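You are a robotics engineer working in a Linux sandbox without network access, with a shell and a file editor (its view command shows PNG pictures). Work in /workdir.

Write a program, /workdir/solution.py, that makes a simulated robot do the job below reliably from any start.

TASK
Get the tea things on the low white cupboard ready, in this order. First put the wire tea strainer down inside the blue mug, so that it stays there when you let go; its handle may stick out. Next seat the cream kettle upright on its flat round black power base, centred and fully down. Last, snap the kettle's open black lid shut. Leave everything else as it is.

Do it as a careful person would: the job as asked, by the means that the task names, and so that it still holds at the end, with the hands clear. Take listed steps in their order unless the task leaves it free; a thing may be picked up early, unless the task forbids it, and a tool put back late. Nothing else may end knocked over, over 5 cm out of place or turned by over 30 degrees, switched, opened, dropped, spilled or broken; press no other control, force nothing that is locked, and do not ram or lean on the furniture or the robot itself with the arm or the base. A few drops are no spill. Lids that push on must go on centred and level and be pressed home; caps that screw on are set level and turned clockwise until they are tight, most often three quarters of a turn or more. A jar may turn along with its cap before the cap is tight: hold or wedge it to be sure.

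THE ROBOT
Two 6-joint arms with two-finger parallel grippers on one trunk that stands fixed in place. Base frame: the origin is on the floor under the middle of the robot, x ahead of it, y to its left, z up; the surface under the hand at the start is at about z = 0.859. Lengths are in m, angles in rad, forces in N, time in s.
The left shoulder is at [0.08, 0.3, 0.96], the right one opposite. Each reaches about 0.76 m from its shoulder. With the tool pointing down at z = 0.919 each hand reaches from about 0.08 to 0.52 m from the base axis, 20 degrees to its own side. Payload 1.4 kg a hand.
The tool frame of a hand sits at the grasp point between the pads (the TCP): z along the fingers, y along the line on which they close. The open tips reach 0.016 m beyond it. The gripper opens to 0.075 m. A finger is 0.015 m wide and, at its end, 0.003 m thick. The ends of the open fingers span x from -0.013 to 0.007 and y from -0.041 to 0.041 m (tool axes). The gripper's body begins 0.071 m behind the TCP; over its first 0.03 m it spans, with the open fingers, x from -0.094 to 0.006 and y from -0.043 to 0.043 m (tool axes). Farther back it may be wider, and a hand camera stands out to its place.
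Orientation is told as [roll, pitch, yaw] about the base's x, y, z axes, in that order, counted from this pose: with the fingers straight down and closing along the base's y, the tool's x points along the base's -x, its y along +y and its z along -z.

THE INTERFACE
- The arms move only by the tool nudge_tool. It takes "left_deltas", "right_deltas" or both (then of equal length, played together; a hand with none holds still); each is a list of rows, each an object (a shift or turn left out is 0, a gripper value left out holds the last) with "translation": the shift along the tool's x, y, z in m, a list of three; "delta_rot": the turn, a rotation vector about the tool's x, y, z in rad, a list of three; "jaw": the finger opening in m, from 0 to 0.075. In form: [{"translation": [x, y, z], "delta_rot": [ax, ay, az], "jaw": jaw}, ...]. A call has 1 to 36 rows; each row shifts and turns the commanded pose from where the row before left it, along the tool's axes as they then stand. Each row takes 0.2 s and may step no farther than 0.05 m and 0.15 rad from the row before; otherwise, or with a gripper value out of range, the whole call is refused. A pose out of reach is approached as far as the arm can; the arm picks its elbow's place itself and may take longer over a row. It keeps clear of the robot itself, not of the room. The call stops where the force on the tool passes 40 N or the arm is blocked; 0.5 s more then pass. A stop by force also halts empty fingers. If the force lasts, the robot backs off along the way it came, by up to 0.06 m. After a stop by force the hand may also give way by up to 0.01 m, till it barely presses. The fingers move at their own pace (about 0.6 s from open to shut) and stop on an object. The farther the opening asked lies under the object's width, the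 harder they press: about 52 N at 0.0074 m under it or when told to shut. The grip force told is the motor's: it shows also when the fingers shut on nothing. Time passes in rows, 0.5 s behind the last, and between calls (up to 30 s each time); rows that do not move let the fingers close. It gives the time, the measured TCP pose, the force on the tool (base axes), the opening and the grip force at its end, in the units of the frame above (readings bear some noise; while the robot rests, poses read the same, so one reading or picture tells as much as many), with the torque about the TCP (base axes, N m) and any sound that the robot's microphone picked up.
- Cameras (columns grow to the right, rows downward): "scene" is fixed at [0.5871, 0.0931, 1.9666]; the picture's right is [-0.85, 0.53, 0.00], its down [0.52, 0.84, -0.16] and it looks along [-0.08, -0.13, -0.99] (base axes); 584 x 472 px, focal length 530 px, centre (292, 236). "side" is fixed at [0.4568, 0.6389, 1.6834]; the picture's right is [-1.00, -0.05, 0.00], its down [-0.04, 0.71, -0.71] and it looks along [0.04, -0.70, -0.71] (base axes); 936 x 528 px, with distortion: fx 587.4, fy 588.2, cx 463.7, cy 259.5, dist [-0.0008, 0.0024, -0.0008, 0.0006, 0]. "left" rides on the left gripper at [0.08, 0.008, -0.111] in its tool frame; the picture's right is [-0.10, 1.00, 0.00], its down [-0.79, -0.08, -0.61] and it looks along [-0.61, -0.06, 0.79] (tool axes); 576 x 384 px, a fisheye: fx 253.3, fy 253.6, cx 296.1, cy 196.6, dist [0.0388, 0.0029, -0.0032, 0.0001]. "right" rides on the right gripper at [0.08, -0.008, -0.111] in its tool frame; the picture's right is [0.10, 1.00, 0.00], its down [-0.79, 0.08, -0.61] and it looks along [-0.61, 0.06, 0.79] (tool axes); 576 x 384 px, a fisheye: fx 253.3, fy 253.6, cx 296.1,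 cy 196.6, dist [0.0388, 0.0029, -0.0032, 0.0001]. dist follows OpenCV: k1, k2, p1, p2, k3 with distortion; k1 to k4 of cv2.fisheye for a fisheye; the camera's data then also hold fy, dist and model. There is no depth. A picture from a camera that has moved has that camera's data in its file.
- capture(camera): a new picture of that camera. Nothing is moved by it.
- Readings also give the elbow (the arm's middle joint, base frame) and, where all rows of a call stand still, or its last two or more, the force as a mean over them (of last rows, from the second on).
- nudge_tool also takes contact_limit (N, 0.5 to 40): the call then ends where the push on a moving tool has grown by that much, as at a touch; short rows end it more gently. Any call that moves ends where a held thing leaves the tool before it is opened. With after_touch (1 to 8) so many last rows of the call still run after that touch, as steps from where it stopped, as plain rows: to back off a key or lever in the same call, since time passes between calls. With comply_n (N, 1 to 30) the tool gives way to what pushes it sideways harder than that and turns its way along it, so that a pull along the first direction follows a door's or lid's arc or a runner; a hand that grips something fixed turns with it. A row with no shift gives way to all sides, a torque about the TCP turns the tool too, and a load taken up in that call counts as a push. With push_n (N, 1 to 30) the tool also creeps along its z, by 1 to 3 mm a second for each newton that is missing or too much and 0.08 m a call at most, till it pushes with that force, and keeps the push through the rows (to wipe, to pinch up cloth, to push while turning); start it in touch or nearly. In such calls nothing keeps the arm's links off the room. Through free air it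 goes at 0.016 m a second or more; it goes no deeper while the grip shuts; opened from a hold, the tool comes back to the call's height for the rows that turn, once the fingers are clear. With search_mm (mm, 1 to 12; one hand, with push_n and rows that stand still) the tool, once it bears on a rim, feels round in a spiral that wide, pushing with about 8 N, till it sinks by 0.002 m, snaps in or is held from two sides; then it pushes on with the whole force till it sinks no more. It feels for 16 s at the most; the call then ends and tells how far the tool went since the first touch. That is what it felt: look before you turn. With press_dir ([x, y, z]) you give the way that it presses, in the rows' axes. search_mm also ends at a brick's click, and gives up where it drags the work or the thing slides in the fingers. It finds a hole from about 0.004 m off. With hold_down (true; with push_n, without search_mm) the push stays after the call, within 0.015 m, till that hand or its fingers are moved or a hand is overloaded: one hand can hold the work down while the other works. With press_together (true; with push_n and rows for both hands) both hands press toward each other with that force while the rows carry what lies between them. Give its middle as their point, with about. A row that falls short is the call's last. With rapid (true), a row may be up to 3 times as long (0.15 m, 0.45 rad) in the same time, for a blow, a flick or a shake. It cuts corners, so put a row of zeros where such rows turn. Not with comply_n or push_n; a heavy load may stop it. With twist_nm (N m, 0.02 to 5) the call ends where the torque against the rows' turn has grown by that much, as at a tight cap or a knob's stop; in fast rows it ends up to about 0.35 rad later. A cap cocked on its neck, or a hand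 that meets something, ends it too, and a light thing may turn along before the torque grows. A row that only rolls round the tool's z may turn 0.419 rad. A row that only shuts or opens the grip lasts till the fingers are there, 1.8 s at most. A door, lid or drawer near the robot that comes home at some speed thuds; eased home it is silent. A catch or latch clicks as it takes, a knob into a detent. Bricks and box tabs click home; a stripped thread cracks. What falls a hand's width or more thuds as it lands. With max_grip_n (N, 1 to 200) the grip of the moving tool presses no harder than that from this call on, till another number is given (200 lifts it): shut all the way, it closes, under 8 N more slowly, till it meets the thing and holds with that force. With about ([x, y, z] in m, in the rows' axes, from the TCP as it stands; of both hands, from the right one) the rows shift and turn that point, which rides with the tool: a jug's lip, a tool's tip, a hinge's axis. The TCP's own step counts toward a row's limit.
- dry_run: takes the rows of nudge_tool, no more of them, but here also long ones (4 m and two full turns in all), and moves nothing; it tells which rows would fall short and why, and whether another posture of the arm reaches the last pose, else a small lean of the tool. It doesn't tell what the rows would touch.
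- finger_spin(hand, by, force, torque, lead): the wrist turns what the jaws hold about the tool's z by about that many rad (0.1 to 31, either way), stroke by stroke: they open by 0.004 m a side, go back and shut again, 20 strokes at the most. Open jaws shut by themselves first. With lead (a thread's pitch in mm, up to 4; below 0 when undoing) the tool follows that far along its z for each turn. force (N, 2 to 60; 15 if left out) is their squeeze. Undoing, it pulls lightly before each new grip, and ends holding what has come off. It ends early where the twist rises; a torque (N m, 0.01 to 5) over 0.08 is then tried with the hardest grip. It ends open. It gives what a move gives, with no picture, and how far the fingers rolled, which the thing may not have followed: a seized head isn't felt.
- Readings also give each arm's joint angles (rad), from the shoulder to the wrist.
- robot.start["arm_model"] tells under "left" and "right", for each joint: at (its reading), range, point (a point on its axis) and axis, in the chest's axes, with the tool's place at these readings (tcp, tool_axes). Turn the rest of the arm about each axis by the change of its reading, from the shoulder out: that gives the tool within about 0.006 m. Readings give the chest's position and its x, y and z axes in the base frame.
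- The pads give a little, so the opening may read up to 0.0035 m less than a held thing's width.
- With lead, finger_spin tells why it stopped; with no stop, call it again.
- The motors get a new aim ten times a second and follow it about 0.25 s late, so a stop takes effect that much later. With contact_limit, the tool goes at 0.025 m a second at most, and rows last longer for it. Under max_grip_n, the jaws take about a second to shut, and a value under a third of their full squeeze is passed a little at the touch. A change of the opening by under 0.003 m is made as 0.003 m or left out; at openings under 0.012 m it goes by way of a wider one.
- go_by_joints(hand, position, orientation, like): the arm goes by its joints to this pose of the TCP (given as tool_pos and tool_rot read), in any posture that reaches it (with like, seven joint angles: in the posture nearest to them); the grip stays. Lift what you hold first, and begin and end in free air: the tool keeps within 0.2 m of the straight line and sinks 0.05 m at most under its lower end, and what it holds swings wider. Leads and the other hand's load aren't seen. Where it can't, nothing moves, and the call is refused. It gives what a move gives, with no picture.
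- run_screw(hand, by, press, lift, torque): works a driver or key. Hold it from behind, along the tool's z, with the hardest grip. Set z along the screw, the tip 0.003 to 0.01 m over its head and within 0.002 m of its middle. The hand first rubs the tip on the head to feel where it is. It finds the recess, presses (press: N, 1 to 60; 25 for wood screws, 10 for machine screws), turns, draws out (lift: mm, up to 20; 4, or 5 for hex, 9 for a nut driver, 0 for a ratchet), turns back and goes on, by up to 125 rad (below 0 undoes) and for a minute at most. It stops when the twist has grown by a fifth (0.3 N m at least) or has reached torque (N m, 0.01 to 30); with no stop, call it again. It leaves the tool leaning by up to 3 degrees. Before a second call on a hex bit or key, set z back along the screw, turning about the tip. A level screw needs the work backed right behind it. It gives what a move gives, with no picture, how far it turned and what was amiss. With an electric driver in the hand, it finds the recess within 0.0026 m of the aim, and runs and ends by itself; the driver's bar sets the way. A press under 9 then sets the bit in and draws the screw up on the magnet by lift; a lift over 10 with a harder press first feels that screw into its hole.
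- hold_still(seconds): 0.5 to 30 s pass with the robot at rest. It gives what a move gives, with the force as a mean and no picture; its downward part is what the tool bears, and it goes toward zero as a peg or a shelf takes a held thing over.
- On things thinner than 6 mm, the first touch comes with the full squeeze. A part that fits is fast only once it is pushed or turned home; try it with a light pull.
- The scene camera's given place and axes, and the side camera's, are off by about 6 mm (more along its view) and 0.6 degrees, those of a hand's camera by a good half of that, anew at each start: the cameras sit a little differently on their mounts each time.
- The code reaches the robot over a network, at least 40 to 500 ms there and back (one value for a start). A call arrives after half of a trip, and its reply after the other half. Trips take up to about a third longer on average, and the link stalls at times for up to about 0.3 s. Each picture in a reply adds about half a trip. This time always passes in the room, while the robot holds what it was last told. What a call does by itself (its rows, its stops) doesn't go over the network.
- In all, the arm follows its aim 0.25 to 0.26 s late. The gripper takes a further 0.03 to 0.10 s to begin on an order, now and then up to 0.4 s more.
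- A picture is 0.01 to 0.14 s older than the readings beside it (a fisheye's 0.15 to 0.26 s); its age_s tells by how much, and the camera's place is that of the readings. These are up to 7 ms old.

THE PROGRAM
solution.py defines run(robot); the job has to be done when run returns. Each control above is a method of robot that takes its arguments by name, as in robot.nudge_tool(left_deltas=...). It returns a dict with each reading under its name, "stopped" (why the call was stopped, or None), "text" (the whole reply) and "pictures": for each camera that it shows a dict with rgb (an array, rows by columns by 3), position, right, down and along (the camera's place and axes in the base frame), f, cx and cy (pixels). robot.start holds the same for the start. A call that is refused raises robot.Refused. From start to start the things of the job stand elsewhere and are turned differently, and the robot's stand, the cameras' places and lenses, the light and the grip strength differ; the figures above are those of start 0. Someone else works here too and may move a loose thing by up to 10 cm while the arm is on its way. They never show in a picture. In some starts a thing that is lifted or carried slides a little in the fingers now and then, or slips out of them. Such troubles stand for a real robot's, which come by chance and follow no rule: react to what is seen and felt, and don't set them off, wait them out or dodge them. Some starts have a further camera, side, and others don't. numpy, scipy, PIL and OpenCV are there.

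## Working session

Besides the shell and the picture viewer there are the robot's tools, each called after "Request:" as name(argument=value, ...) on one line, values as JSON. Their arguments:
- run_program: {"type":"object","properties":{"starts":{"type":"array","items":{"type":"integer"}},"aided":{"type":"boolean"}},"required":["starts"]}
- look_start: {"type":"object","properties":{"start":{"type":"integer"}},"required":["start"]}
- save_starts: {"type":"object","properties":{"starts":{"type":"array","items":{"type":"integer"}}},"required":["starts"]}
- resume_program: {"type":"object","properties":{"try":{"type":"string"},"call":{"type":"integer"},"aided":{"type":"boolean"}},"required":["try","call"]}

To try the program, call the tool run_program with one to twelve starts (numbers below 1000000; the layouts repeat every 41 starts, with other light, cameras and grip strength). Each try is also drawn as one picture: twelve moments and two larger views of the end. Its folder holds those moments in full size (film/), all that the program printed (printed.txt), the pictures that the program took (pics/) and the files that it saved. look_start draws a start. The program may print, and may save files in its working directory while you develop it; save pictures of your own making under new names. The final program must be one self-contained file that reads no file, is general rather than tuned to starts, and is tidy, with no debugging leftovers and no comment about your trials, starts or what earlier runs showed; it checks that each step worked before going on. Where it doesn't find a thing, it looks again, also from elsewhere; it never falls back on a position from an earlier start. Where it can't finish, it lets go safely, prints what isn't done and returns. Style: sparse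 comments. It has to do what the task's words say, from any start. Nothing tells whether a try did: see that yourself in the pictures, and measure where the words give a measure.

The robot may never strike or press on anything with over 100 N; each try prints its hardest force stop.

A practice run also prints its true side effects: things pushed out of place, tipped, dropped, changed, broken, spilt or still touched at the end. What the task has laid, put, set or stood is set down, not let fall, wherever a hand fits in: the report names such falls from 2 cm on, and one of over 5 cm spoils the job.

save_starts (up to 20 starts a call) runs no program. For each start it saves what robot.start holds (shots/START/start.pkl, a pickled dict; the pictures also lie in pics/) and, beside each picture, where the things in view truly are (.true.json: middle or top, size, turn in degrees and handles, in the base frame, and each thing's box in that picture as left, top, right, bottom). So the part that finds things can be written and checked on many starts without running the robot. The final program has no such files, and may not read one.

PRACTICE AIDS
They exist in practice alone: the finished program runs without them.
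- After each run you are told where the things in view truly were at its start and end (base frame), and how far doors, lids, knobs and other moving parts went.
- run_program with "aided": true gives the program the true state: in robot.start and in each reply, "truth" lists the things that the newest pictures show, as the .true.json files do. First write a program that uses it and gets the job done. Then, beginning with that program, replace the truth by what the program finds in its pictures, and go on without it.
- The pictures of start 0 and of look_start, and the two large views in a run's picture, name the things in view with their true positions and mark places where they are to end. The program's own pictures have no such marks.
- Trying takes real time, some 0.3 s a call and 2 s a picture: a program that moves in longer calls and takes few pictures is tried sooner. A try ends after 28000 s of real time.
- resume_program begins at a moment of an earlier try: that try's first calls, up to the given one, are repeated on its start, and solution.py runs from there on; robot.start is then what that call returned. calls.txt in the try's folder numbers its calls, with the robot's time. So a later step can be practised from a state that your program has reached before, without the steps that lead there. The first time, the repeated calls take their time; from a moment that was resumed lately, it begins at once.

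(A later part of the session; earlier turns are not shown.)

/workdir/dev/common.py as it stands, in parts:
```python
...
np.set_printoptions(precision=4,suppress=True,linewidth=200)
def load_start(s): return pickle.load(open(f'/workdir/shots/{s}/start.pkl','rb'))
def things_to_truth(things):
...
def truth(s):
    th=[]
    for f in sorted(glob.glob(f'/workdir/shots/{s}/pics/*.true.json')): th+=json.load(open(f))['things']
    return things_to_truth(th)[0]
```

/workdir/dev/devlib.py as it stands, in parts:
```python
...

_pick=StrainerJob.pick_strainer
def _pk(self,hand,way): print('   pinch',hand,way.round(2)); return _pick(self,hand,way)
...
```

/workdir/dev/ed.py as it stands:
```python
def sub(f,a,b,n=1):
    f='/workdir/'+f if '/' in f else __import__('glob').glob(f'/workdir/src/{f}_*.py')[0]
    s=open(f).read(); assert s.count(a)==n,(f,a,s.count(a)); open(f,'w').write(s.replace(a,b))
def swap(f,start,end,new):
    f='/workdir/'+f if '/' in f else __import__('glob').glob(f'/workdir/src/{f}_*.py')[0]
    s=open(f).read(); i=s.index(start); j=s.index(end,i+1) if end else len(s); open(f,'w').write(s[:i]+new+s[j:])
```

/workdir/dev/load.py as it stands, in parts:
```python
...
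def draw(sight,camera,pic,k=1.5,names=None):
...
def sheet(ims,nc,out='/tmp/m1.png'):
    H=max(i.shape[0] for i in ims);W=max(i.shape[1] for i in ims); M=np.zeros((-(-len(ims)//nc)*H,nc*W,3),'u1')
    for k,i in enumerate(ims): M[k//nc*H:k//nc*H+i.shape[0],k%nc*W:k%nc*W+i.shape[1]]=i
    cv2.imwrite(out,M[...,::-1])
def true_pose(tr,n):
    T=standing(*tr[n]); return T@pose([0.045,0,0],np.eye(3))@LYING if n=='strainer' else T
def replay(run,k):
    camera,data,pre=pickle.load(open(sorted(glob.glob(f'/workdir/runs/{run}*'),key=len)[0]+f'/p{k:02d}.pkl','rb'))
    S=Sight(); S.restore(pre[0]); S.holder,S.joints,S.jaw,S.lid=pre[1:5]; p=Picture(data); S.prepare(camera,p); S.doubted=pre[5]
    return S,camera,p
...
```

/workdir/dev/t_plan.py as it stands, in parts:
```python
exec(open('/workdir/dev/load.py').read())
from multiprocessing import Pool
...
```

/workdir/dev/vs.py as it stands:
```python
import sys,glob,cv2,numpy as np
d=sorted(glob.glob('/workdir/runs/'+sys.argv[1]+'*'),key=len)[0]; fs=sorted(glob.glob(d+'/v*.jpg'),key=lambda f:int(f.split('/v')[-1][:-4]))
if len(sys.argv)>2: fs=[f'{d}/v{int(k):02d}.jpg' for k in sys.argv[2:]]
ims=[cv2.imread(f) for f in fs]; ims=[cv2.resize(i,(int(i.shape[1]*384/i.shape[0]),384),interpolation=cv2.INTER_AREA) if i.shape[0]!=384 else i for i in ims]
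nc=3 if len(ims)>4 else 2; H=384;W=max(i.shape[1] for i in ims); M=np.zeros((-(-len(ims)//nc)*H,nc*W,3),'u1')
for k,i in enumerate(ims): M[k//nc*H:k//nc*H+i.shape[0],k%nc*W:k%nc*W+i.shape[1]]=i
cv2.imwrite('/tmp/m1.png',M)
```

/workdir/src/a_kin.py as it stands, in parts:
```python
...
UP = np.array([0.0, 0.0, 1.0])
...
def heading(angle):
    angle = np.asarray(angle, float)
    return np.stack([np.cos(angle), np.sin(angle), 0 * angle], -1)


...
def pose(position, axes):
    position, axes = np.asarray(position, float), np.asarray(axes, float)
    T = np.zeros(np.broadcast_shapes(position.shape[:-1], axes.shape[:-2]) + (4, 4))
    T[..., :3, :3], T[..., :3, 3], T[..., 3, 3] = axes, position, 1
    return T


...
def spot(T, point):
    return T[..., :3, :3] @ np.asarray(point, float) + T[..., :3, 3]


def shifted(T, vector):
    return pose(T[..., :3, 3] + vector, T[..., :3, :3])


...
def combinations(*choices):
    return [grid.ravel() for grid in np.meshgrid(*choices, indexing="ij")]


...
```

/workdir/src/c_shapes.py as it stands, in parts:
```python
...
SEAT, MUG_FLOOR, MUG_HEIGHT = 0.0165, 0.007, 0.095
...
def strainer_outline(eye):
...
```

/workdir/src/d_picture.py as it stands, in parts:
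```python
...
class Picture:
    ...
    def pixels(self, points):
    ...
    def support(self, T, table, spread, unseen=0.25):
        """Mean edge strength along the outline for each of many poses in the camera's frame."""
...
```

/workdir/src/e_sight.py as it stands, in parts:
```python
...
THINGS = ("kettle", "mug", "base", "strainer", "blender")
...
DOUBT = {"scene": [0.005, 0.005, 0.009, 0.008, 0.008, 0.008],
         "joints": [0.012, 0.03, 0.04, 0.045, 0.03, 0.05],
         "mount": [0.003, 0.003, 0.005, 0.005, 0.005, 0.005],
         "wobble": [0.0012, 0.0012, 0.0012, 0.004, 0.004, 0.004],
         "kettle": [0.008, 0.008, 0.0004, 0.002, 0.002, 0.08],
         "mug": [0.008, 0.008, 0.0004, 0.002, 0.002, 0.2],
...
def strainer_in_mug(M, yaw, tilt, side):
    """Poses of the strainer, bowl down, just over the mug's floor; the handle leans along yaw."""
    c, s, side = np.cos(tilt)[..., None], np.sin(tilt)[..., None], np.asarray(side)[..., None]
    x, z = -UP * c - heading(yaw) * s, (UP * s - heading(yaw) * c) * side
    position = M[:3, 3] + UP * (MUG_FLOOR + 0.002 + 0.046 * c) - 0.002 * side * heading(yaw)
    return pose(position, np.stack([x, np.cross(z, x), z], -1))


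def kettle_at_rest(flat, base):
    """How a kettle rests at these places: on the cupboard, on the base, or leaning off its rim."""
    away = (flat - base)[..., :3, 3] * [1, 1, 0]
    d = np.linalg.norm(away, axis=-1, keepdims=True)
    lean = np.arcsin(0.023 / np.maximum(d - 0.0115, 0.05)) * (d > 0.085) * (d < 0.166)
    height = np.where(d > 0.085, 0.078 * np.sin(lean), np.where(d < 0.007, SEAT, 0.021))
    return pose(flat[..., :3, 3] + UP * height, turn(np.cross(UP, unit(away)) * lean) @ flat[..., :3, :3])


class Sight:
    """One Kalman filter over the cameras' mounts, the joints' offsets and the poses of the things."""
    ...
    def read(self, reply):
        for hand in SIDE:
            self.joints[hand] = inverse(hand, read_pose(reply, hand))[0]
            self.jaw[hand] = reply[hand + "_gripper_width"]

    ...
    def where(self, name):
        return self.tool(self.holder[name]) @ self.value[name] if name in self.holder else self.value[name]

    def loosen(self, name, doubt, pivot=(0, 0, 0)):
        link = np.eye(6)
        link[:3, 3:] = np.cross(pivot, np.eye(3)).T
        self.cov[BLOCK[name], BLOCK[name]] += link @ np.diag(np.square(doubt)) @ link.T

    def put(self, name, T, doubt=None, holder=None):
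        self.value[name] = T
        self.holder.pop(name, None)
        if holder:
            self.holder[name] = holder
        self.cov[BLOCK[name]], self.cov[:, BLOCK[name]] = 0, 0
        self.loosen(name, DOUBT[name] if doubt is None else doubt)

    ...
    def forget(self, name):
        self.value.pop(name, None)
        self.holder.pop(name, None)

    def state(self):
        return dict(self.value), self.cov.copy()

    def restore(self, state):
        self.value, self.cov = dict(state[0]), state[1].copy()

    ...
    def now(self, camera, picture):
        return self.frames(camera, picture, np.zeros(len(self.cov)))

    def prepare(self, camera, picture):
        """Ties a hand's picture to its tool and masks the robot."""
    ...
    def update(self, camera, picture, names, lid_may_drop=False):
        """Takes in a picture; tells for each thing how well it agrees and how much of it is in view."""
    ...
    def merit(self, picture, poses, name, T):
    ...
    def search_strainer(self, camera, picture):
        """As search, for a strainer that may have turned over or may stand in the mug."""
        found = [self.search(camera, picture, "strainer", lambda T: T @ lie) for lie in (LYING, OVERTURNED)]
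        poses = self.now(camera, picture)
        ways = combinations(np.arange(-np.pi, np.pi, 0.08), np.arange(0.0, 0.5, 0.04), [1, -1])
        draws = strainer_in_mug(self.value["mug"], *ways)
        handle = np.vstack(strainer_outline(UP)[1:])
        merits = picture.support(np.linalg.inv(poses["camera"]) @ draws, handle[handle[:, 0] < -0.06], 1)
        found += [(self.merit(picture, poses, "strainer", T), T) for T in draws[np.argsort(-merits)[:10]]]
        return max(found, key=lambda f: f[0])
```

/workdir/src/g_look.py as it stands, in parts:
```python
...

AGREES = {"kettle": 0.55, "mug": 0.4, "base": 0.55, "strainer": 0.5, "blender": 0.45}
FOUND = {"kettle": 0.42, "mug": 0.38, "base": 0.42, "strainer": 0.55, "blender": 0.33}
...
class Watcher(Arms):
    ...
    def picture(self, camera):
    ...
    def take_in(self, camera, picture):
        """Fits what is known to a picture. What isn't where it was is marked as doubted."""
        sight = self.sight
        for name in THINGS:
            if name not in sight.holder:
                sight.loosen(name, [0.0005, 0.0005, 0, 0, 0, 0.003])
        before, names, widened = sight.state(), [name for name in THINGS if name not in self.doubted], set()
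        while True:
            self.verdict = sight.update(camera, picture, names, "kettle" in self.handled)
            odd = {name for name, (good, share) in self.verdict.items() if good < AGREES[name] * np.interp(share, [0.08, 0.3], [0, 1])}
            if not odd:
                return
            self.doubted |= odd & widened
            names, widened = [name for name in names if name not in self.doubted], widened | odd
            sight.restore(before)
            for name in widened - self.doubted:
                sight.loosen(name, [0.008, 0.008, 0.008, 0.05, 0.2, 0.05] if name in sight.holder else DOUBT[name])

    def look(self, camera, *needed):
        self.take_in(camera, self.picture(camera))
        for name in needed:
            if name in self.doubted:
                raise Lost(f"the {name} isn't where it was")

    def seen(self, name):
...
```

Request:
run_program(starts=[0,4,10,9])

```text
start 0: the program ran to its end; ended at 298 s after 221 calls; force stops 0; side effects: none; picture: runs/028_start0/film.png
truly, at the start (base frame, m): tea strainer middle [0.49, -0.18, 0.884], turned -90.0 degrees; mug top [0.749, -0.082, 0.867], turned 44.0 degrees; kettle middle [0.569, 0.02, 0.958], turned -180.0 degrees; kettle base top [0.679, 0.255, 0.877], turned 139.0 degrees; kettle lid middle [0.547, 0.019, 1.116], turned to 81.9 degrees (shut 0.0, open 82.0); blender speed dial middle [0.527, -0.34, 0.945], turned to 0.0 degrees (shut 0.0, open 120.0); right cupboard door middle [0.417, -0.294, 0.67], turned to 0.0 degrees (shut 0.0, open 108.0); blender middle [0.62, -0.34, 0.935], turned -90.0 degrees; kettle switch middle [0.545, 0.117, 0.882], turned to -0.0 degrees (shut 0.0, open 14.0); blender drive middle [0.62, -0.34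, 1.006], turned to 0.0 degrees (shut 0.0, open 180.0); left cupboard door middle [0.417, 0.154, 0.67], turned to 0.0 degrees (shut 0.0, open 108.0); kettle base middle [0.679, 0.255, 0.871], turned 139.0 degrees; blender jug middle [0.62, -0.365, 1.113], turned -90.0 degrees; kettle base cord middle [0.734, 0.12, 0.918]; blender lid middle [0.62, -0.34, 1.222], turned -90.0 degrees; blender cord middle [0.812, -0.24, 0.889]
truly, at the end (base frame, m): tea strainer middle [0.765, -0.077, 0.954], turned -154.0 degrees; mug top [0.752, -0.082, 0.867], turned 47.0 degrees; kettle middle [0.65, 0.257, 0.974], turned 177.0 degrees; kettle base top [0.682, 0.254, 0.877], turned 143.0 degrees; kettle lid middle [0.678, 0.255, 1.075], turned to -0.0 degrees (shut 0.0, open 82.0); blender speed dial middle [0.527, -0.34, 0.945], turned to 0.0 degrees (shut 0.0, open 120.0); blender jug middle [0.62, -0.365, 1.113], turned -90.0 degrees; blender lid middle [0.62, -0.34, 1.222], turned -90.0 degrees; blender drive middle [0.62, -0.34, 1.006], turned to 0.0 degrees (shut 0.0, open 180.0); blender middle [0.62, -0.34, 0.935], turned -90.0 degrees; kettle switch middle [0.632, 0.355, 0.898], turned to 0.0 degrees (shut 0.0, open 14.0)
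truly, parts that move: kettle lid turns from 0 (shut) to 82 (open) degrees: 81.9 at the start, -0 to 82 on the way, -0 at the end; blender speed dial turns from 0 (shut) to 120 (open) degrees: 0 at the start, 0 to 0 on the way, 0 at the end; right cupboard door turns from 0 (shut) to 108 (open) degrees: 0 at the start, 0 to 0 on the way, 0 at the end; kettle switch turns from 0 (shut) to 14 (open) degrees: -0 at the start, -0 to -0 on the way, 0 at the end; blender drive turns from 0 (shut) to 180 (open) degrees: 0 at the start, 0 to 0 on the way, 0 at the end; left cupboard door turns from 0 (shut) to 108 (open) degrees: 0 at the start, 0 to 0 on the way, 0 at the end
4 0.9
59 t242 s lower_on_base ke77/5 mu46/10 ba100/5 j20.0 in[ 64   2 133] z33 W9.5 seat 3.3 16.3 0.8
60 t246 l lower_on_base ke92/5 ba93/1 j20.0 in[ 63   3 134] z27 W9.6 seat 0.5 10.5 0.2
61 t246 s lower_on_base ke75/5 mu46/10 ba100/5 j20.0 in[ 63   3 133] z27 W9.6 seat 2.0 10.1 0.1
62 t251 l lower_on_base ke91/5 ba75/1 st51/6 j20.0 in[ 64   3 133] z18 W6.2 seat 3.2 1.2 0.6
63 t251 s lower_on_base ke76/6 mu44/10 ba100/5 j20.0 in[ 64   3 133] z17 W6.2 seat 1.4 0.9 0.5
64 t262 l set_kettle_dow ba88/2 st52/6 seat 2.5 0.9 0.9
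65 t262 s set_kettle_dow mu45/10 ba100/5 seat 1.2 0.4 0.7
== 2 t262
[0.001 0.    0.013]
66 t268 l tip_lid st57/5 seat 1.3 0.2 0.7
67 t276 l tip_lid st53/5 seat 1.7 -0.1 0.8
68 t281 l press_lid  seat 1.8 -0.2 0.9
  !! heard: click
   latch at 11 reach 0.083
69 t294 l press_lid  seat 1.9 -0.1 0.9
== 3 t294
70 t298 s stand_clear ke63/9 mu45/10 ba100/5 seat 1.2 -0.3 1.0
71 t298 s stand_clear ke63/9 mu45/10 ba100/5 seat 1.2 -0.3 1.0
DONE True True [ 0.001 -0.     0.018]

start 4: the program ran to its end; ended at 180 s after 152 calls; force stops 0; side effects: none; picture: runs/028_start4/film.png
truly, at the start (base frame, m): tea strainer middle [0.44, -0.13, 0.884], turned -90.0 degrees; mug top [0.584, -0.143, 0.867], turned 175.0 degrees; kettle middle [0.5, 0.096, 0.958], turned -180.0 degrees; kettle base top [0.616, 0.291, 0.877], turned 178.0 degrees; kettle lid middle [0.478, 0.095, 1.116], turned to 81.9 degrees (shut 0.0, open 82.0); kettle switch middle [0.476, 0.193, 0.882], turned to -0.0 degrees (shut 0.0, open 14.0); blender speed dial middle [0.477, -0.29, 0.945], turned to 0.0 degrees (shut 0.0, open 120.0); kettle base middle [0.616, 0.291, 0.871], turned 178.0 degrees; right cupboard door middle [0.367, -0.244, 0.67], turned to 0.0 degrees (shut 0.0, open 108.0); left cupboard door middle [0.367, 0.204, 0.67], turned to 0.0 degrees (shut 0.0, open 108.0); blender middle [0.57, -0.29, 0.935], turned -90.0 degrees; mug middle [0.566, -0.141, 0.907], turned 175.0 degrees; blender jug middle [0.57, -0.315, 1.113], turned -90.0 degrees; kettle base cord middle [0.71, 0.133, 0.899]; blender lid middle [0.57, -0.29, 1.222], turned -90.0 degrees
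truly, at the end (base frame, m): tea strainer middle [0.6, -0.156, 0.951], turned 144.0 degrees; mug top [0.583, -0.144, 0.867], turned 173.0 degrees; kettle middle [0.587, 0.294, 0.974], turned 179.0 degrees; kettle base top [0.616, 0.291, 0.877], turned 178.0 degrees; kettle lid middle [0.615, 0.293, 1.075], turned to -0.0 degrees (shut 0.0, open 82.0); blender speed dial middle [0.477, -0.29, 0.945], turned to 0.0 degrees (shut 0.0, open 120.0); blender jug middle [0.57, -0.315, 1.113], turned -90.0 degrees; blender lid middle [0.57, -0.29, 1.222], turned -90.0 degrees; kettle switch middle [0.565, 0.391, 0.898], turned to 0.0 degrees (shut 0.0, open 14.0); blender middle [0.57, -0.29, 0.935], turned -90.0 degrees; kettle base middle [0.616, 0.291, 0.871], turned 178.0 degrees
truly, parts that move: kettle lid turns from 0 (shut) to 82 (open) degrees: 81.9 at the start, -0 to 81.9 on the way, -0 at the end; kettle switch turns from 0 (shut) to 14 (open) degrees: -0 at the start, -0 to -0 on the way, 0 at the end; blender speed dial turns from 0 (shut) to 120 (open) degrees: 0 at the start, 0 to 0 on the way, 0 at the end; right cupboard door turns from 0 (shut) to 108 (open) degrees: 0 at the start, 0 to 0 on the way, 0 at the end; left cupboard door turns from 0 (shut) to 108 (open) degrees: 0 at the start, 0 to 0 on the way, 0 at the end
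91/5 ba94/1 DOUBT strainer j20.3 in[ 56   3 145] z28 W9.5 seat 2.3 11.5 0.2
38 t135 s lower_on_base ke70/7 mu45/10 ba97/5 DOUBT strainer j20.3 in[ 56   2 145] z28 W9.5 seat 1.3 11.2 0.2
39 t140 l lower_on_base ke91/5 ba85/2 DOUBT strainer j20.3 in[ 57   2 146] z18 W6.2 seat 3.1 1.2 0.2
40 t140 s lower_on_base ke77/7 mu46/10 ba97/5 DOUBT strainer j20.3 in[ 57   2 146] z17 W6.2 seat 2.5 0.7 0.1
41 t148 l set_kettle_dow ba93/2 DOUBT strainer seat 3.6 -0.3 0.6
42 t148 s set_kettle_dow mu47/10 ba97/5 DOUBT strainer seat 2.9 -0.4 0.6
== 2 t148
[ 0.003 -0.     0.01 ]
43 t153 l tip_lid  DOUBT strainer seat 2.9 -0.3 0.7
44 t160 l tip_lid  DOUBT strainer seat 2.8 -0.3 0.8
45 t163 l press_lid  DOUBT strainer seat 2.6 -0.3 0.7
  !! heard: click
   latch at 11 reach 0.083
46 t177 l press_lid  DOUBT strainer seat 2.4 -0.3 0.7
== 3 t177
47 t180 s stand_clear mu46/10 ba100/5 DOUBT strainer seat 1.9 -0.2 0.7
48 t180 s stand_clear mu46/10 ba100/5 seat 1.8 -0.2 0.7
DONE True True [ 0.002 -0.     0.013]

start 10: the program ran to its end; ended at 336 s after 196 calls; force stops 0; side effects: none; picture: runs/028_start10/film.png
truly, at the start (base frame, m): tea strainer middle [0.48, -0.277, 0.884], turned 95.0 degrees; mug top [0.602, -0.197, 0.867], turned -3.0 degrees; kettle middle [0.565, 0.018, 0.958], turned -179.0 degrees; kettle base top [0.745, 0.144, 0.877], turned 152.0 degrees; kettle lid middle [0.543, 0.017, 1.116], turned to 82.0 degrees (shut 0.0, open 82.0); kettle switch middle [0.54, 0.114, 0.882], turned to 0.0 degrees (shut 0.0, open 14.0); left cupboard door middle [0.417, 0.154, 0.67], turned to 0.0 degrees (shut 0.0, open 108.0); blender speed dial middle [0.527, -0.34, 0.945], turned to 0.0 degrees (shut 0.0, open 120.0); right cupboard door middle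 [0.417, -0.294, 0.67], turned to 0.0 degrees (shut 0.0, open 108.0); blender middle [0.62, -0.34, 0.935], turned -90.0 degrees; kettle base middle [0.745, 0.144, 0.872], turned 152.0 degrees; blender jug middle [0.62, -0.365, 1.113], turned -90.0 degrees; mug middle [0.62, -0.198, 0.907], turned -3.0 degrees
truly, at the end (base frame, m): tea strainer middle [0.65, -0.202, 0.956], turned 175.0 degrees; mug top [0.602, -0.197, 0.867], turned -3.0 degrees; kettle middle [0.712, 0.149, 0.974], turned 167.0 degrees; kettle base top [0.745, 0.144, 0.877], turned 152.0 degrees; kettle lid middle [0.739, 0.143, 1.075], turned to -0.0 degrees (shut 0.0, open 82.0); blender speed dial middle [0.527, -0.34, 0.945], turned to 0.0 degrees (shut 0.0, open 120.0); blender jug middle [0.62, -0.365, 1.113], turned -90.0 degrees; blender lid middle [0.62, -0.34, 1.222], turned -90.0 degrees; blender middle [0.62, -0.34, 0.935], turned -90.0 degrees; mug middle [0.619, -0.198, 0.907], turned -3.0 degrees
truly, parts that move: kettle lid turns from 0 (shut) to 82 (open) degrees: 82 at the start, -0 to 82 on the way, -0 at the end; kettle switch turns from 0 (shut) to 14 (open) degrees: 0 at the start, 0 to 0 on the way, 0 at the end; left cupboard door turns from 0 (shut) to 108 (open) degrees: 0 at the start, 0 to 0 on the way, 0 at the end; blender speed dial turns from 0 (shut) to 120 (open) degrees: 0 at the start, 0 to 0 on the way, 0 at the end; right cupboard door turns from 0 (shut) to 108 (open) degrees: 0 at the start, 0 to 0 on the way, 0 at the end
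3 seat 2.1 34.2 0.4
57 t284 l lower_on_base ke93/6 ba100/1 DOUBT strainer j19.9 in[ 63   1 136] z25 W10.4 seat 1.5 8.6 0.1
58 t284 s lower_on_base ke84/7 mu45/10 ba83/6 DOUBT strainer j19.9 in[ 63   1 135] z24 W10.4 seat 2.0 7.8 0.4
59 t289 l lower_on_base ke95/6 ba94/1 DOUBT strainer j19.9 in[ 63   1 136] z17 W6.8 seat 2.1 0.7 0.1
60 t289 s lower_on_base ke83/7 mu43/10 ba89/6 DOUBT strainer j19.9 in[ 63   2 135] z16 W6.8 seat 2.1 -0.3 0.4
61 t302 l set_kettle_dow ba88/2 DOUBT strainer seat 2.9 -0.3 0.7
62 t302 s set_kettle_dow mu44/10 ba92/6 DOUBT strainer seat 2.6 -0.4 0.3
== 2 t302
[ 0.003 -0.     0.005]
63 t310 l tip_lid  DOUBT strainer seat 2.5 -0.6 0.3
64 t314 l press_lid ke54/1 DOUBT strainer seat 2.4 -0.7 0.4
  !! heard: click
   latch at 11 reach 0.072
65 t330 l press_lid  DOUBT strainer seat 2.4 -0.7 0.3
== 3 t330
66 t335 s stand_clear mu45/10 ba92/6 DOUBT strainer seat 2.4 -0.8 0.3
67 t335 s stand_clear mu43/10 ba92/6 seat 2.3 -0.8 0.2
DONE True True [ 0.002 -0.001  0.004]

start 9: the program ran to its end; ended at 217 s after 165 calls; force stops 0; side effects: none; picture: runs/028_start9/film.png
truly, at the start (base frame, m): tea strainer middle [0.365, -0.188, 0.884], turned -86.0 degrees; mug top [0.556, -0.069, 0.867], turned -12.0 degrees; kettle middle [0.469, 0.07, 0.958], turned -180.0 degrees; kettle base top [0.563, 0.301, 0.877], turned -129.0 degrees; kettle lid middle [0.447, 0.069, 1.116], turned to 81.9 degrees (shut 0.0, open 82.0); kettle switch middle [0.445, 0.167, 0.882], turned to -0.0 degrees (shut 0.0, open 14.0); blender speed dial middle [0.427, -0.29, 0.945], turned to 0.0 degrees (shut 0.0, open 120.0); kettle base middle [0.563, 0.301, 0.871], turned -129.0 degrees; right cupboard door middle [0.317, -0.244, 0.67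], turned to 0.0 degrees (shut 0.0, open 108.0); blender middle [0.52, -0.29, 0.935], turned -90.0 degrees; left cupboard door middle [0.317, 0.204, 0.67], turned to 0.0 degrees (shut 0.0, open 108.0); blender jug middle [0.52, -0.315, 1.113], turned -90.0 degrees; mug middle [0.574, -0.073, 0.907], turned -12.0 degrees; kettle base cord middle [0.719, 0.143, 0.889]; blender lid middle [0.52, -0.29, 1.222], turned -90.0 degrees; blender cord middle [0.712, -0.19, 0.889]
truly, at the end (base frame, m): tea strainer middle [0.571, -0.061, 0.952], turned -152.0 degrees; mug top [0.557, -0.069, 0.867], turned -12.0 degrees; kettle middle [0.534, 0.302, 0.974], turned -180.0 degrees; kettle base top [0.563, 0.301, 0.877], turned -129.0 degrees; kettle lid middle [0.562, 0.302, 1.075], turned to -0.0 degrees (shut 0.0, open 82.0); blender speed dial middle [0.427, -0.29, 0.945], turned to 0.0 degrees (shut 0.0, open 120.0); blender jug middle [0.52, -0.315, 1.113], turned -90.0 degrees; blender lid middle [0.52, -0.29, 1.222], turned -90.0 degrees; kettle switch middle [0.51, 0.399, 0.898], turned to 0.0 degrees (shut 0.0, open 14.0); blender middle [0.52, -0.29, 0.935], turned -90.0 degrees; kettle base middle [0.563, 0.301, 0.871], turned -129.0 degrees
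truly, parts that move: kettle lid turns from 0 (shut) to 82 (open) degrees: 81.9 at the start, -0 to 81.9 on the way, -0 at the end; kettle switch turns from 0 (shut) to 14 (open) degrees: -0 at the start, -0 to -0 on the way, 0 at the end; blender speed dial turns from 0 (shut) to 120 (open) degrees: 0 at the start, 0 to 0 on the way, 0 at the end; right cupboard door turns from 0 (shut) to 108 (open) degrees: 0 at the start, 0 to 0 on the way, 0 at the end; left cupboard door turns from 0 (shut) to 108 (open) degrees: 0 at the start, 0 to 0 on the way, 0 at the end
7.7 0.6
43 t159 l lower_on_base ke94/5 ba94/1 j19.8 in[ 64   4 140] z18 W6.0 seat 3.0 1.7 0.4
44 t159 s lower_on_base ke64/4 ba80/2 j19.8 in[ 65   4 139] z19 W6.0 seat 3.8 1.8 0.6
45 t165 l lower_on_base ke93/5 ba100/1 j19.8 in[ 65   4 140] z26 W9.2 seat 1.8 9.4 0.5
46 t165 s lower_on_base ke60/4 ba86/2 j19.8 in[ 65   4 139] z26 W9.2 seat 1.8 9.0 0.0
47 t171 l lower_on_base ke93/5 ba100/1 j19.8 in[ 65   4 140] z19 W6.0 seat 2.8 2.5 0.7
48 t171 s lower_on_base ke61/4 ba93/2 j19.8 in[ 65   4 139] z19 W6.0 seat 2.1 2.2 0.3
49 t181 l set_kettle_dow ba87/2 seat 2.8 0.5 0.3
50 t181 s set_kettle_dow ba100/3 seat 2.5 0.4 0.6
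== 2 t181
[0.003 0.    0.011]
51 t188 l tip_lid  seat 2.7 0.2 0.7
52 t195 l tip_lid  seat 2.5 0.4 0.7
53 t199 l press_lid  seat 2.7 0.4 0.6
  !! heard: click
   latch at 11 reach 0.083
54 t213 l press_lid  seat 2.5 0.3 0.6
== 3 t213
55 t217 s stand_clear ke65/6 ba96/4 seat 2.2 0.2 0.6
56 t217 s stand_clear ke65/6 ba96/4 seat 2.2 0.2 0.6
DONE True True [0.002 0.    0.011]
```

```bash
cd /workdir; for s in 0 10; do echo == $s; grep -v '^$' runs/028_start$s/printed.txt | sed 's/ mu4[0-9]\/10//; s/pick_strainer/pick/; s/lower_on_base/lower/' | cut -c1-100 | head -$((s==0?62:52)); done; grep -m2 -B1 "DOUBT" runs/028_start4/printed.txt
```

```text
== 0
   pinch right [0.09 1.75 0.   3.14]
5 t24 r pick 
6 t28 r pick 
7 t34 r pick st94/6 j17.0 in[ 87   1 -32]
8 t44 r dip_strainer ba100/3 st93/5 j17.0 in[ 92   1 -29]
9 t50 r dip_strainer st98/5 j17.0 in[ 92   1 -29]
10 t65 r dip_strainer ke51/1
== 1 t65
11 t79 l take_handle 
12 t83 l take_handle 
   level -0.6 [ 0.1 -0.3] -0.1 [ 0. -0.]
13 t89 l take_handle 
14 t94 l lift_kettle ke94/4 j20.3 in[ 66   4 135] z7 W9.0
15 t97 l lift_kettle ke94/4 j20.3 in[ 66   3 135] z17 W10.0
16 t100 l carry ke93/4 j20.3 in[ 66   4 135] z38 W9.9
17 t103 l carry ke94/4 ba100/6 j20.3 in[ 66   3 135] z40 W10.0
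19 t107 l carry ke95/4 ba100/5 j20.3 in[ 67   3 135] z40 W10.0
21 t112 l carry ke92/4 ba100/4 j20.3 in[ 67   3 135] z43 W10.0
23 t116 l carry ke94/4 ba100/4 j20.3 in[ 67   3 135] z42 W9.6
24 t116 s carry  DOUBT kettle j20.3 in[ 67   3 135] z42 W9.6
25 t122 l carry ba100/2 DOUBT kettle j20.3 in[ 67   3 135] z44 W9.6
26 t131 l set_kettle_dow ba100/3 DOUBT kettle
27 t131 s set_kettle_dow DOUBT kettle
Trying again: the kettle isn't where it was.
28 t131 s find DOUBT kettle
29 t131 s find ke55/7
30 t142 l take_handle ba100/2
31 t147 l take_handle ba100/2
   level -0.2 [ 0.1 -0.2] -0.1 [ 0.  -0.1]
32 t155 l take_handle ba100/1
33 t160 l lift_kettle ke55/4 ba100/1 j23.5 in[ 75  16 138] z71 W9.0
34 t164 l carry ke70/3 j23.5 in[ 93  19 128] z70 W8.5
35 t167 l carry ke68/3 j23.5 in[107  21 118] z68 W8.0
37 t172 l carry ke69/3 j23.5 in[132  25 109] z51 W7.5
38 t176 l carry ke72/3 j23.5 in[134  25 107] z51 W7.0
40 t181 l carry ke79/2 j23.5 in[146  27 102] z40 W7.1
42 t192 l set_kettle_dow 
43 t192 s set_kettle_dow ke60/7
Trying again: something is in the kettle's way.
44 t199 l take_handle ba100/2
45 t203 l take_handle ba100/2
   level -0.1 [ 0.1 -0.1] -0.1 [ 0.  -0.1]
46 t210 l take_handle ba100/1
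47 t215 l lift_kettle ke90/5 ba100/3 j20.0 in[ 63   3 134] z27 W9.0
48 t218 l lift_kettle ke88/5 ba100/3 j20.0 in[ 63   3 133] z34 W10.0
49 t221 l carry ke88/5 ba100/3 j20.0 in[ 63   3 134] z38 W10.0
50 t224 l carry ke90/5 ba100/2 j20.0 in[ 63   3 134] z39 W10.1
52 t229 l carry ke90/5 st59/5 j20.0 in[ 63   3 134] z46 W10.1
54 t233 l carry ke86/5 st54/5 j20.0 in[ 63   2 134] z44 W10.2
56 t238 l carry ke89/5 ba100/1 st58/5 j20.0 in[ 63   3 134] z44 W9.9 seat 4.3 27.3 0.7
58 t242 l lower ke91/5 ba100/1 st56/5 j20.0 in[ 64   3 133] z33 W9.5 seat 3.9 16.4 0.9
59 t242 s lower ke77/5 ba100/5 j20.0 in[ 64   2 133] z33 W9.5 seat 3.3 16.3 0.8
60 t246 l lower ke92/5 ba93/1 j20.0 in[ 63   3 134] z27 W9.6 seat 0.5 10.5 0.2
61 t246 s lower ke75/5 ba100/5 j20.0 in[ 63   3 133] z27 W9.6 seat 2.0 10.1 0.1
62 t251 l lower ke91/5 ba75/1 st51/6 j20.0 in[ 64   3 133] z18 W6.2 seat 3.2 1.2 0.6
63 t251 s lower ke76/6 ba100/5 j20.0 in[ 64   3 133] z17 W6.2 seat 1.4 0.9 0.5
64 t262 l set_kettle_dow ba88/2 st52/6 seat 2.5 0.9 0.9
65 t262 s set_kettle_dow ba100/5 seat 1.2 0.4 0.7
== 2 t262
[0.001 0.    0.013]
66 t268 l tip_lid st57/5 seat 1.3 0.2 0.7
67 t276 l tip_lid st53/5 seat 1.7 -0.1 0.8
== 10
   pinch right [ 0.07  1.75 -0.34  3.14]
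5 t24 r pick 
6 t28 r pick 
7 t40 r pick st79/7 j16.8 in[ 63   0 -18]
  !! stopped in row 8 (right hand): the held thing left the tool; the commanded pose is now the meas
Trying again: the right hand was stopped: stopped in row 8 (right hand): the held thing left the too
8 t50 s find  DOUBT strainer
9 t50 s find  DOUBT strainer
10 t58 s find  DOUBT strainer
11 t58 s find 
   pinch right [ 0.07  1.9  -0.34  3.14]
12 t67 r pick st58/10
13 t74 r pick 
14 t86 r pick st69/7 j17.2 in[ 60  -1 -13]
15 t94 r dip_strainer st65/7 j16.4 in[ 57  -1 -10]
Trying again: the strainer isn't in the fingers.
16 t103 s find  DOUBT mug strainer
17 t103 s find  DOUBT mug strainer
18 t115 s find  DOUBT mug strainer
19 t115 s find mu45/9
== 1 t115
20 t129 l take_handle ba100/5 DOUBT strainer
21 t134 l take_handle ba100/5 DOUBT strainer
   level -0.7 [ 0.1 -0. ] -0.0 [-0.  0.]
22 t142 l take_handle ba100/5 DOUBT strainer
23 t148 l lift_kettle ke94/5 ba100/4 DOUBT strainer j19.9 in[ 66   3 134] z5 W9.0
24 t152 l lift_kettle ke97/5 ba100/3 DOUBT strainer j19.9 in[ 66   3 134] z17 W10.0
25 t155 l carry  DOUBT strainer kettle j0.0 in[ 66   3 134] z166 W9.5
  !! stopped (left hand): the held thing left the tool; the commanded pose is now the measured one
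26 t163 l set_kettle_dow  DOUBT strainer kettle
27 t163 s set_kettle_dow mu50/9 ba98/5 DOUBT strainer kettle
Trying again: the kettle isn't where it was.
28 t163 s find mu49/9 ba98/5 DOUBT strainer kettle
29 t163 s find mu47/9
30 t178 l take_handle ba100/5 DOUBT strainer
31 t184 l take_handle ba100/5 DOUBT strainer
   level -0.1 [-0.1 -0. ] -0.0 [-0. -0.]
32 t192 l take_handle ba100/4 DOUBT strainer
33 t198 l lift_kettle ke94/6 ba100/4 DOUBT strainer j19.9 in[ 64   2 136] z9 W9.0
34 t201 l lift_kettle ba56/2 DOUBT strainer kettle j0.0 in[ 64   2 136] z143 W10.0
  !! stopped (left hand): the held thing left the tool; the commanded pose is now the measured one
35 t209 l set_kettle_dow ba59/3 DOUBT strainer kettle
36 t209 s set_kettle_dow mu48/9 ba98/5 DOUBT strainer kettle
Trying again: the kettle isn't where it was.
37 t209 s find mu49/9 ba98/5 DOUBT strainer kettle
38 t209 s find mu47/9
39 t225 l take_handle ba100/5 DOUBT strainer
40 t230 l take_handle ba100/5 DOUBT strainer
   level -0.0 [-0. -0.] -0.0 [-0. -0.]
41 t238 l take_handle ba100/5 DOUBT strainer
42 t243 l lift_kettle ke91/6 ba100/4 DOUBT strainer j19.9 in[ 63   2 136] z8 W9.0
43 t247 l lift_kettle ke95/6 ba100/3 DOUBT strainer j19.9 in[ 63   2 136] z21 W10.0
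== 1 t63
11 t72 l take_handle  DOUBT strainer
12 t77 l take_handle  DOUBT strainer
```

```bash
cd /workdir; python dev/vs.py 028_start0 24 29 31 32 33 35 && cp /tmp/m1.png /tmp/m2.png; python dev/vs.py 028_start10 11 15 19 20 25 67
```

```text
(no output)
```

View /tmp/m2.png

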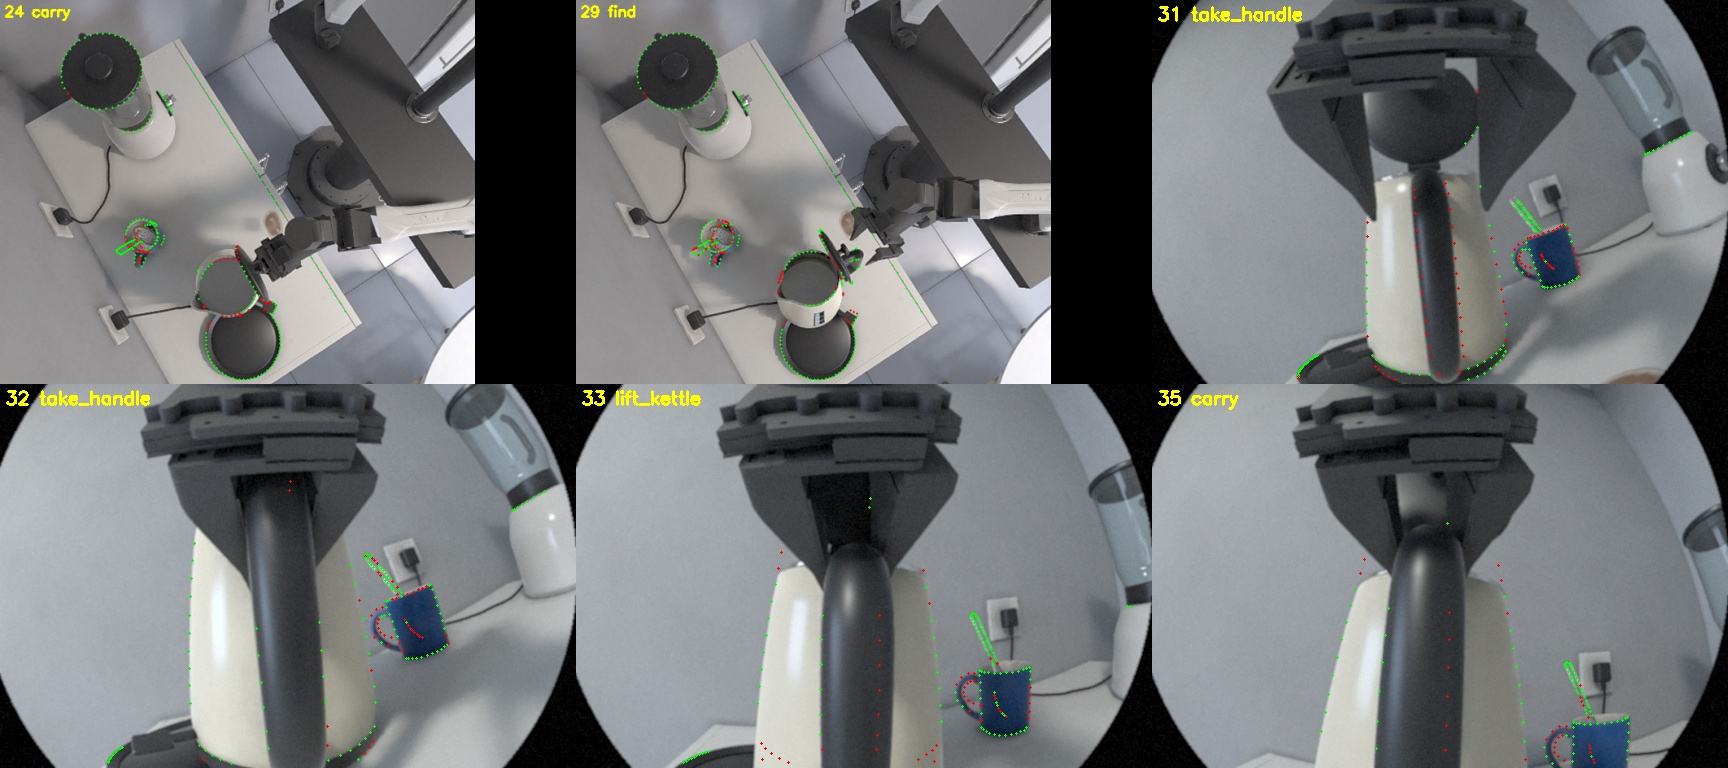

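View /tmp/m1.png

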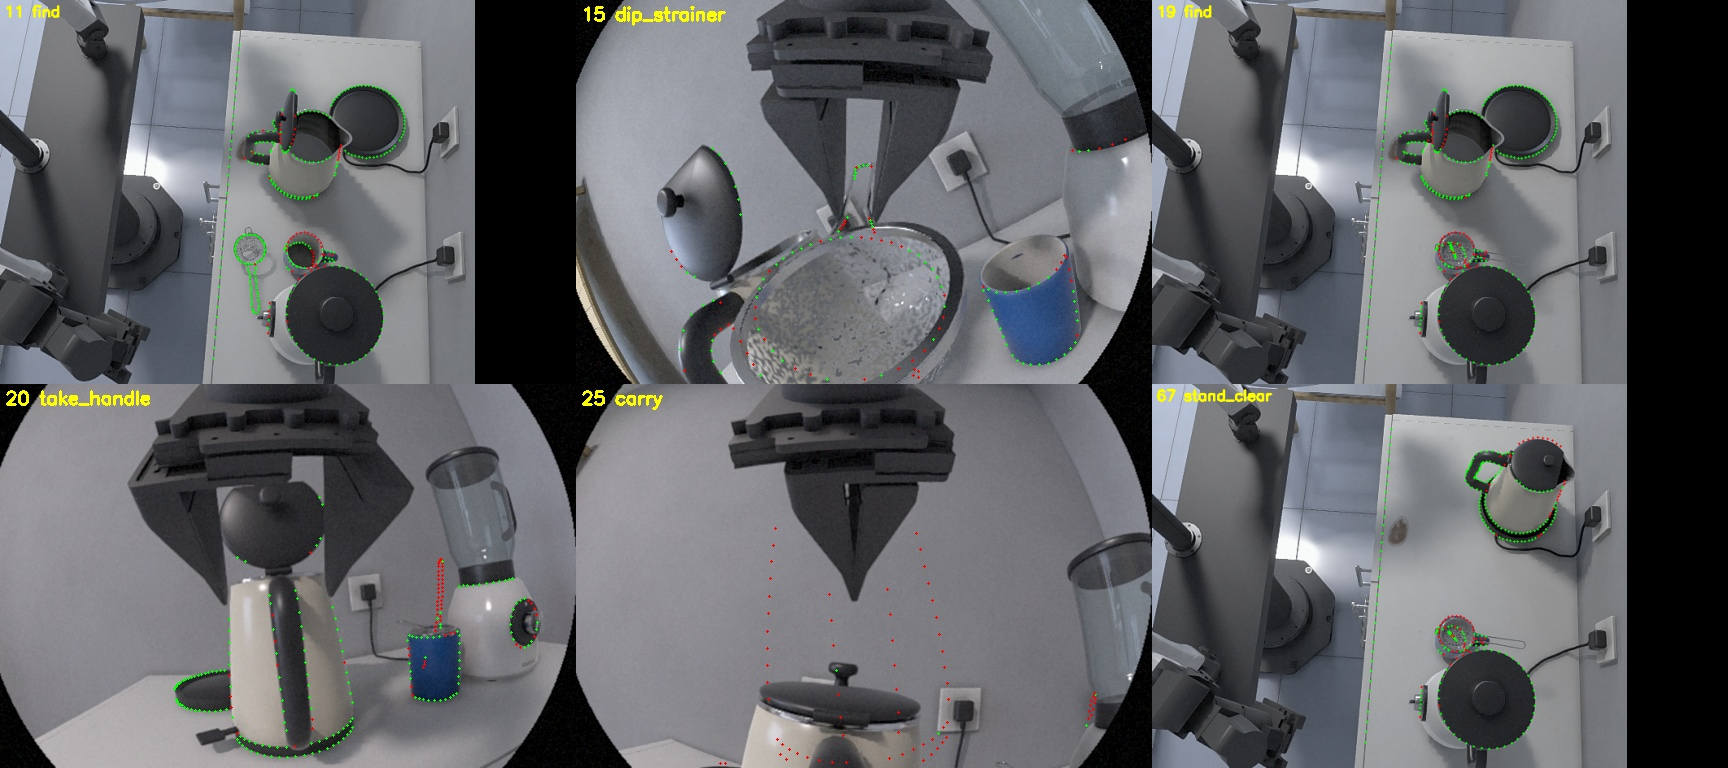

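```bash
cd /workdir; export OMP_NUM_THREADS=1; ls shots | wc -l; cat > dev/t_agree.py <<'P'
exec(open('/workdir/dev/load.py').read())
from multiprocessing import Pool
def one(s):
    st=load_start(s); tr=truth(s); S=Sight(); S.read(st); p=Picture(st['pictures']['scene']); S.prepare('scene',p)
    for n in tr: S.put(n,true_pose(tr,n))
    S.update('scene',p,THINGS); v=S.update('scene',p,THINGS); base=S.state(); rng=np.random.default_rng(s); bad={}
    for n in ('kettle','mug','base','strainer'):
        S.restore(base); d=rng.uniform(.035,.1)*heading(rng.uniform(0,7)); S.put(n,shifted(S.value[n],d)); w=S.update('scene',p,THINGS)[n]
        off=np.linalg.norm((S.value[n]-base[0][n])[:2,3]); bad[n]=w[0] if off>0.012 and w[1]>0.3 else np.nan
    return {n:(v[n][0] if v[n][1]>0.3 else np.nan) for n in v},bad
R=Pool(2).map(one,sorted(int(d) for d in os.listdir('/workdir/shots'))[:60],1)
for n in THINGS:
    g=np.sort([r[0].get(n,np.nan) for r in R]); g=g[~np.isnan(g)]; b=np.sort([r[1].get(n,np.nan) for r in R]); b=b[~np.isnan(b)]
    print(n,'good',g[:6].round(2),np.median(g).round(2),'bad',b[-6:].round(2),np.median(b).round(2) if len(b) else '')
P
time python dev/t_agree.py
```

```text
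40
kettle good [0.37 0.46 0.57 0.6  0.63 0.64] 0.72 bad [0.24 0.26 0.28 0.31 0.32 0.46] 0.16
mug good [0.12 0.39 0.45 0.46 0.47 0.49] 0.6 bad [0.14 0.14 0.15 0.17 0.18 0.24] 0.12
base good [0.74 0.75 0.83 0.83 0.85 0.87] 0.94 bad [0.33 0.34 0.34 0.35 0.37 0.56] 0.17
strainer good [0.39 0.6  0.69 0.72 0.77 0.77] 0.89 bad [0.42 0.46 0.46 0.46 0.5  0.52] 0.32
blender good [0.64 0.66 0.67 0.73 0.78 0.83] 0.88 bad [] 
real	0m49.585s
user	1m35.644s
sys	0m1.097s
```

```bash
cd /workdir; export OMP_NUM_THREADS=1; python - <<'P'
exec(open('/workdir/dev/ed.py').read())
sub('g','AGREES = {"kettle": 0.55, "mug": 0.4, "base": 0.55, "strainer": 0.5, "blender": 0.45}','AGREES = {"kettle": 0.42, "mug": 0.28, "base": 0.5, "strainer": 0.5, "blender": 0.45}')
swap('g','        before, names, widened','    def look(','''        before, names, widened = sight.state(), [name for name in THINGS if name not in self.doubted], set()
        while True:
            self.verdict = sight.update(camera, picture, names, "kettle" in self.handled)
            odd = set()
            for name, (good, share) in self.verdict.items():
                least = 0.72 if name == "kettle" and sight.holder.get(name) == camera else AGREES[name]
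                if good < (least + 0.1 * (name not in widened)) * np.interp(share, [0.08, 0.3], [0, 1]):
                    odd.add(name)
            if not odd:
                return
            names = [name for name in names if name not in odd & widened]
            self.doubted |= {name for name in odd & widened if sight.holder.get(name, camera) == camera}
            widened |= odd
            sight.restore(before)
            for name in widened.intersection(names):
                sight.loosen(name, [0.008, 0.008, 0.008, 0.05, 0.2, 0.05] if name in sight.holder else DOUBT[name])

''')
sub('e','''def kettle_at_rest''','''def strainer_on_rim(M, yaw, tilt):
    """Poses of a strainer that has caught on the mug's rim."""
    c, s = np.cos(tilt)[..., None], np.sin(tilt)[..., None]
    x, z = -UP * c - heading(yaw) * s, UP * s - heading(yaw) * c
    rim = M[:3, 3] + UP * (MUG_HEIGHT + 0.002) + 0.036 * heading(yaw)
    return pose(rim + x * np.maximum(0.072 / s - 0.047, 0.034), np.stack([x, np.cross(z, x), z], -1))


def kettle_at_rest''')
swap('e','''        ways = combinations(np.arange(-np.pi, np.pi, 0.08)''',None,'''        handle, yaws = np.vstack(strainer_outline(UP)[1:]), np.arange(-np.pi, np.pi, 0.05)
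        for draws in (strainer_in_mug(self.value["mug"], *combinations(yaws, np.arange(0.15, 0.56, 0.04), [1, -1])),
                      strainer_on_rim(self.value["mug"], *combinations(yaws, np.arange(0.8, 1.7, 0.08)))):
            merits = picture.support(np.linalg.inv(poses["camera"]) @ draws, handle[handle[:, 0] < -0.06], 1)
            found += [(self.merit(picture, poses, "strainer", T), T) for T in draws[np.argsort(-merits)[:10]]]
        return max(found, key=lambda f: f[0])
''')
P
cat > /tmp/t.py <<'P'
exec(open('/workdir/dev/load.py').read())
ims=[]
for run,k in (('028_start10',19),('028_start10',67),('028_start10',20),('028_start4',48),('028_start9',56),('028_start0',71),('027_start1',42),('027_start6',51),('028_start4',11)):
    S,c,p=replay(run,k); S.forget('strainer'); S.update(c,p,THINGS); m,T=S.search_strainer(c,p); S.put('strainer',T,np.maximum(DOUBT['strainer'],[0,0,.003,.04,.04,0])); v=S.update(c,p,THINGS)
    print(run,k,c,round(m,2),spot(np.linalg.inv(S.where('mug')),S.where('strainer')[:3,3]).round(3),np.round(v['strainer'],2),np.round(v['mug'],2))
    im=draw(S,c,p,3,['strainer']); u=(p.pixels(spot(np.linalg.inv(S.now(c,p)['camera'])@S.where('mug'),[0,0,.1]))*3).astype(int)
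    if p.fisheye: u=np.array(im.shape[1::-1])-u
    ims.append(im[max(0,u[1]-180):u[1]+180,max(0,u[0]-220):u[0]+220])
sheet(ims,3)
P
python /tmp/t.py
```

```text
028_start10 19 scene 0.65 [0.002 0.    0.095] [0.66 1.  ] [0.39 0.93]
028_start10 67 scene 0.71 [ 0.001 -0.     0.099] [0.73 1.  ] [0.43 0.96]
028_start10 20 left 0.85 [0.132 0.37  0.033] [0.99 1.  ] [0.97 1.  ]
028_start4 48 scene 0.64 [ 0.    -0.002  0.054] [1.   0.54] [0.46 1.  ]
028_start9 56 scene 0.55 [0.006 0.003 0.053] [0.95 0.46] [0.68 1.  ]
028_start0 71 scene 0.62 [-0.003 -0.003  0.054] [0.95 0.54] [0.45 1.  ]
027_start1 42 scene 0.55 [0.    0.003 0.053] [0.89 0.46] [0.61 1.  ]
027_start6 51 scene 0.58 [-0.003 -0.001  0.05 ] [0.95 0.46] [0.64 1.  ]
028_start4 11 left 0.96 [-0.098 -0.447  0.033] [1. 1.] [0.86 1.  ]
```

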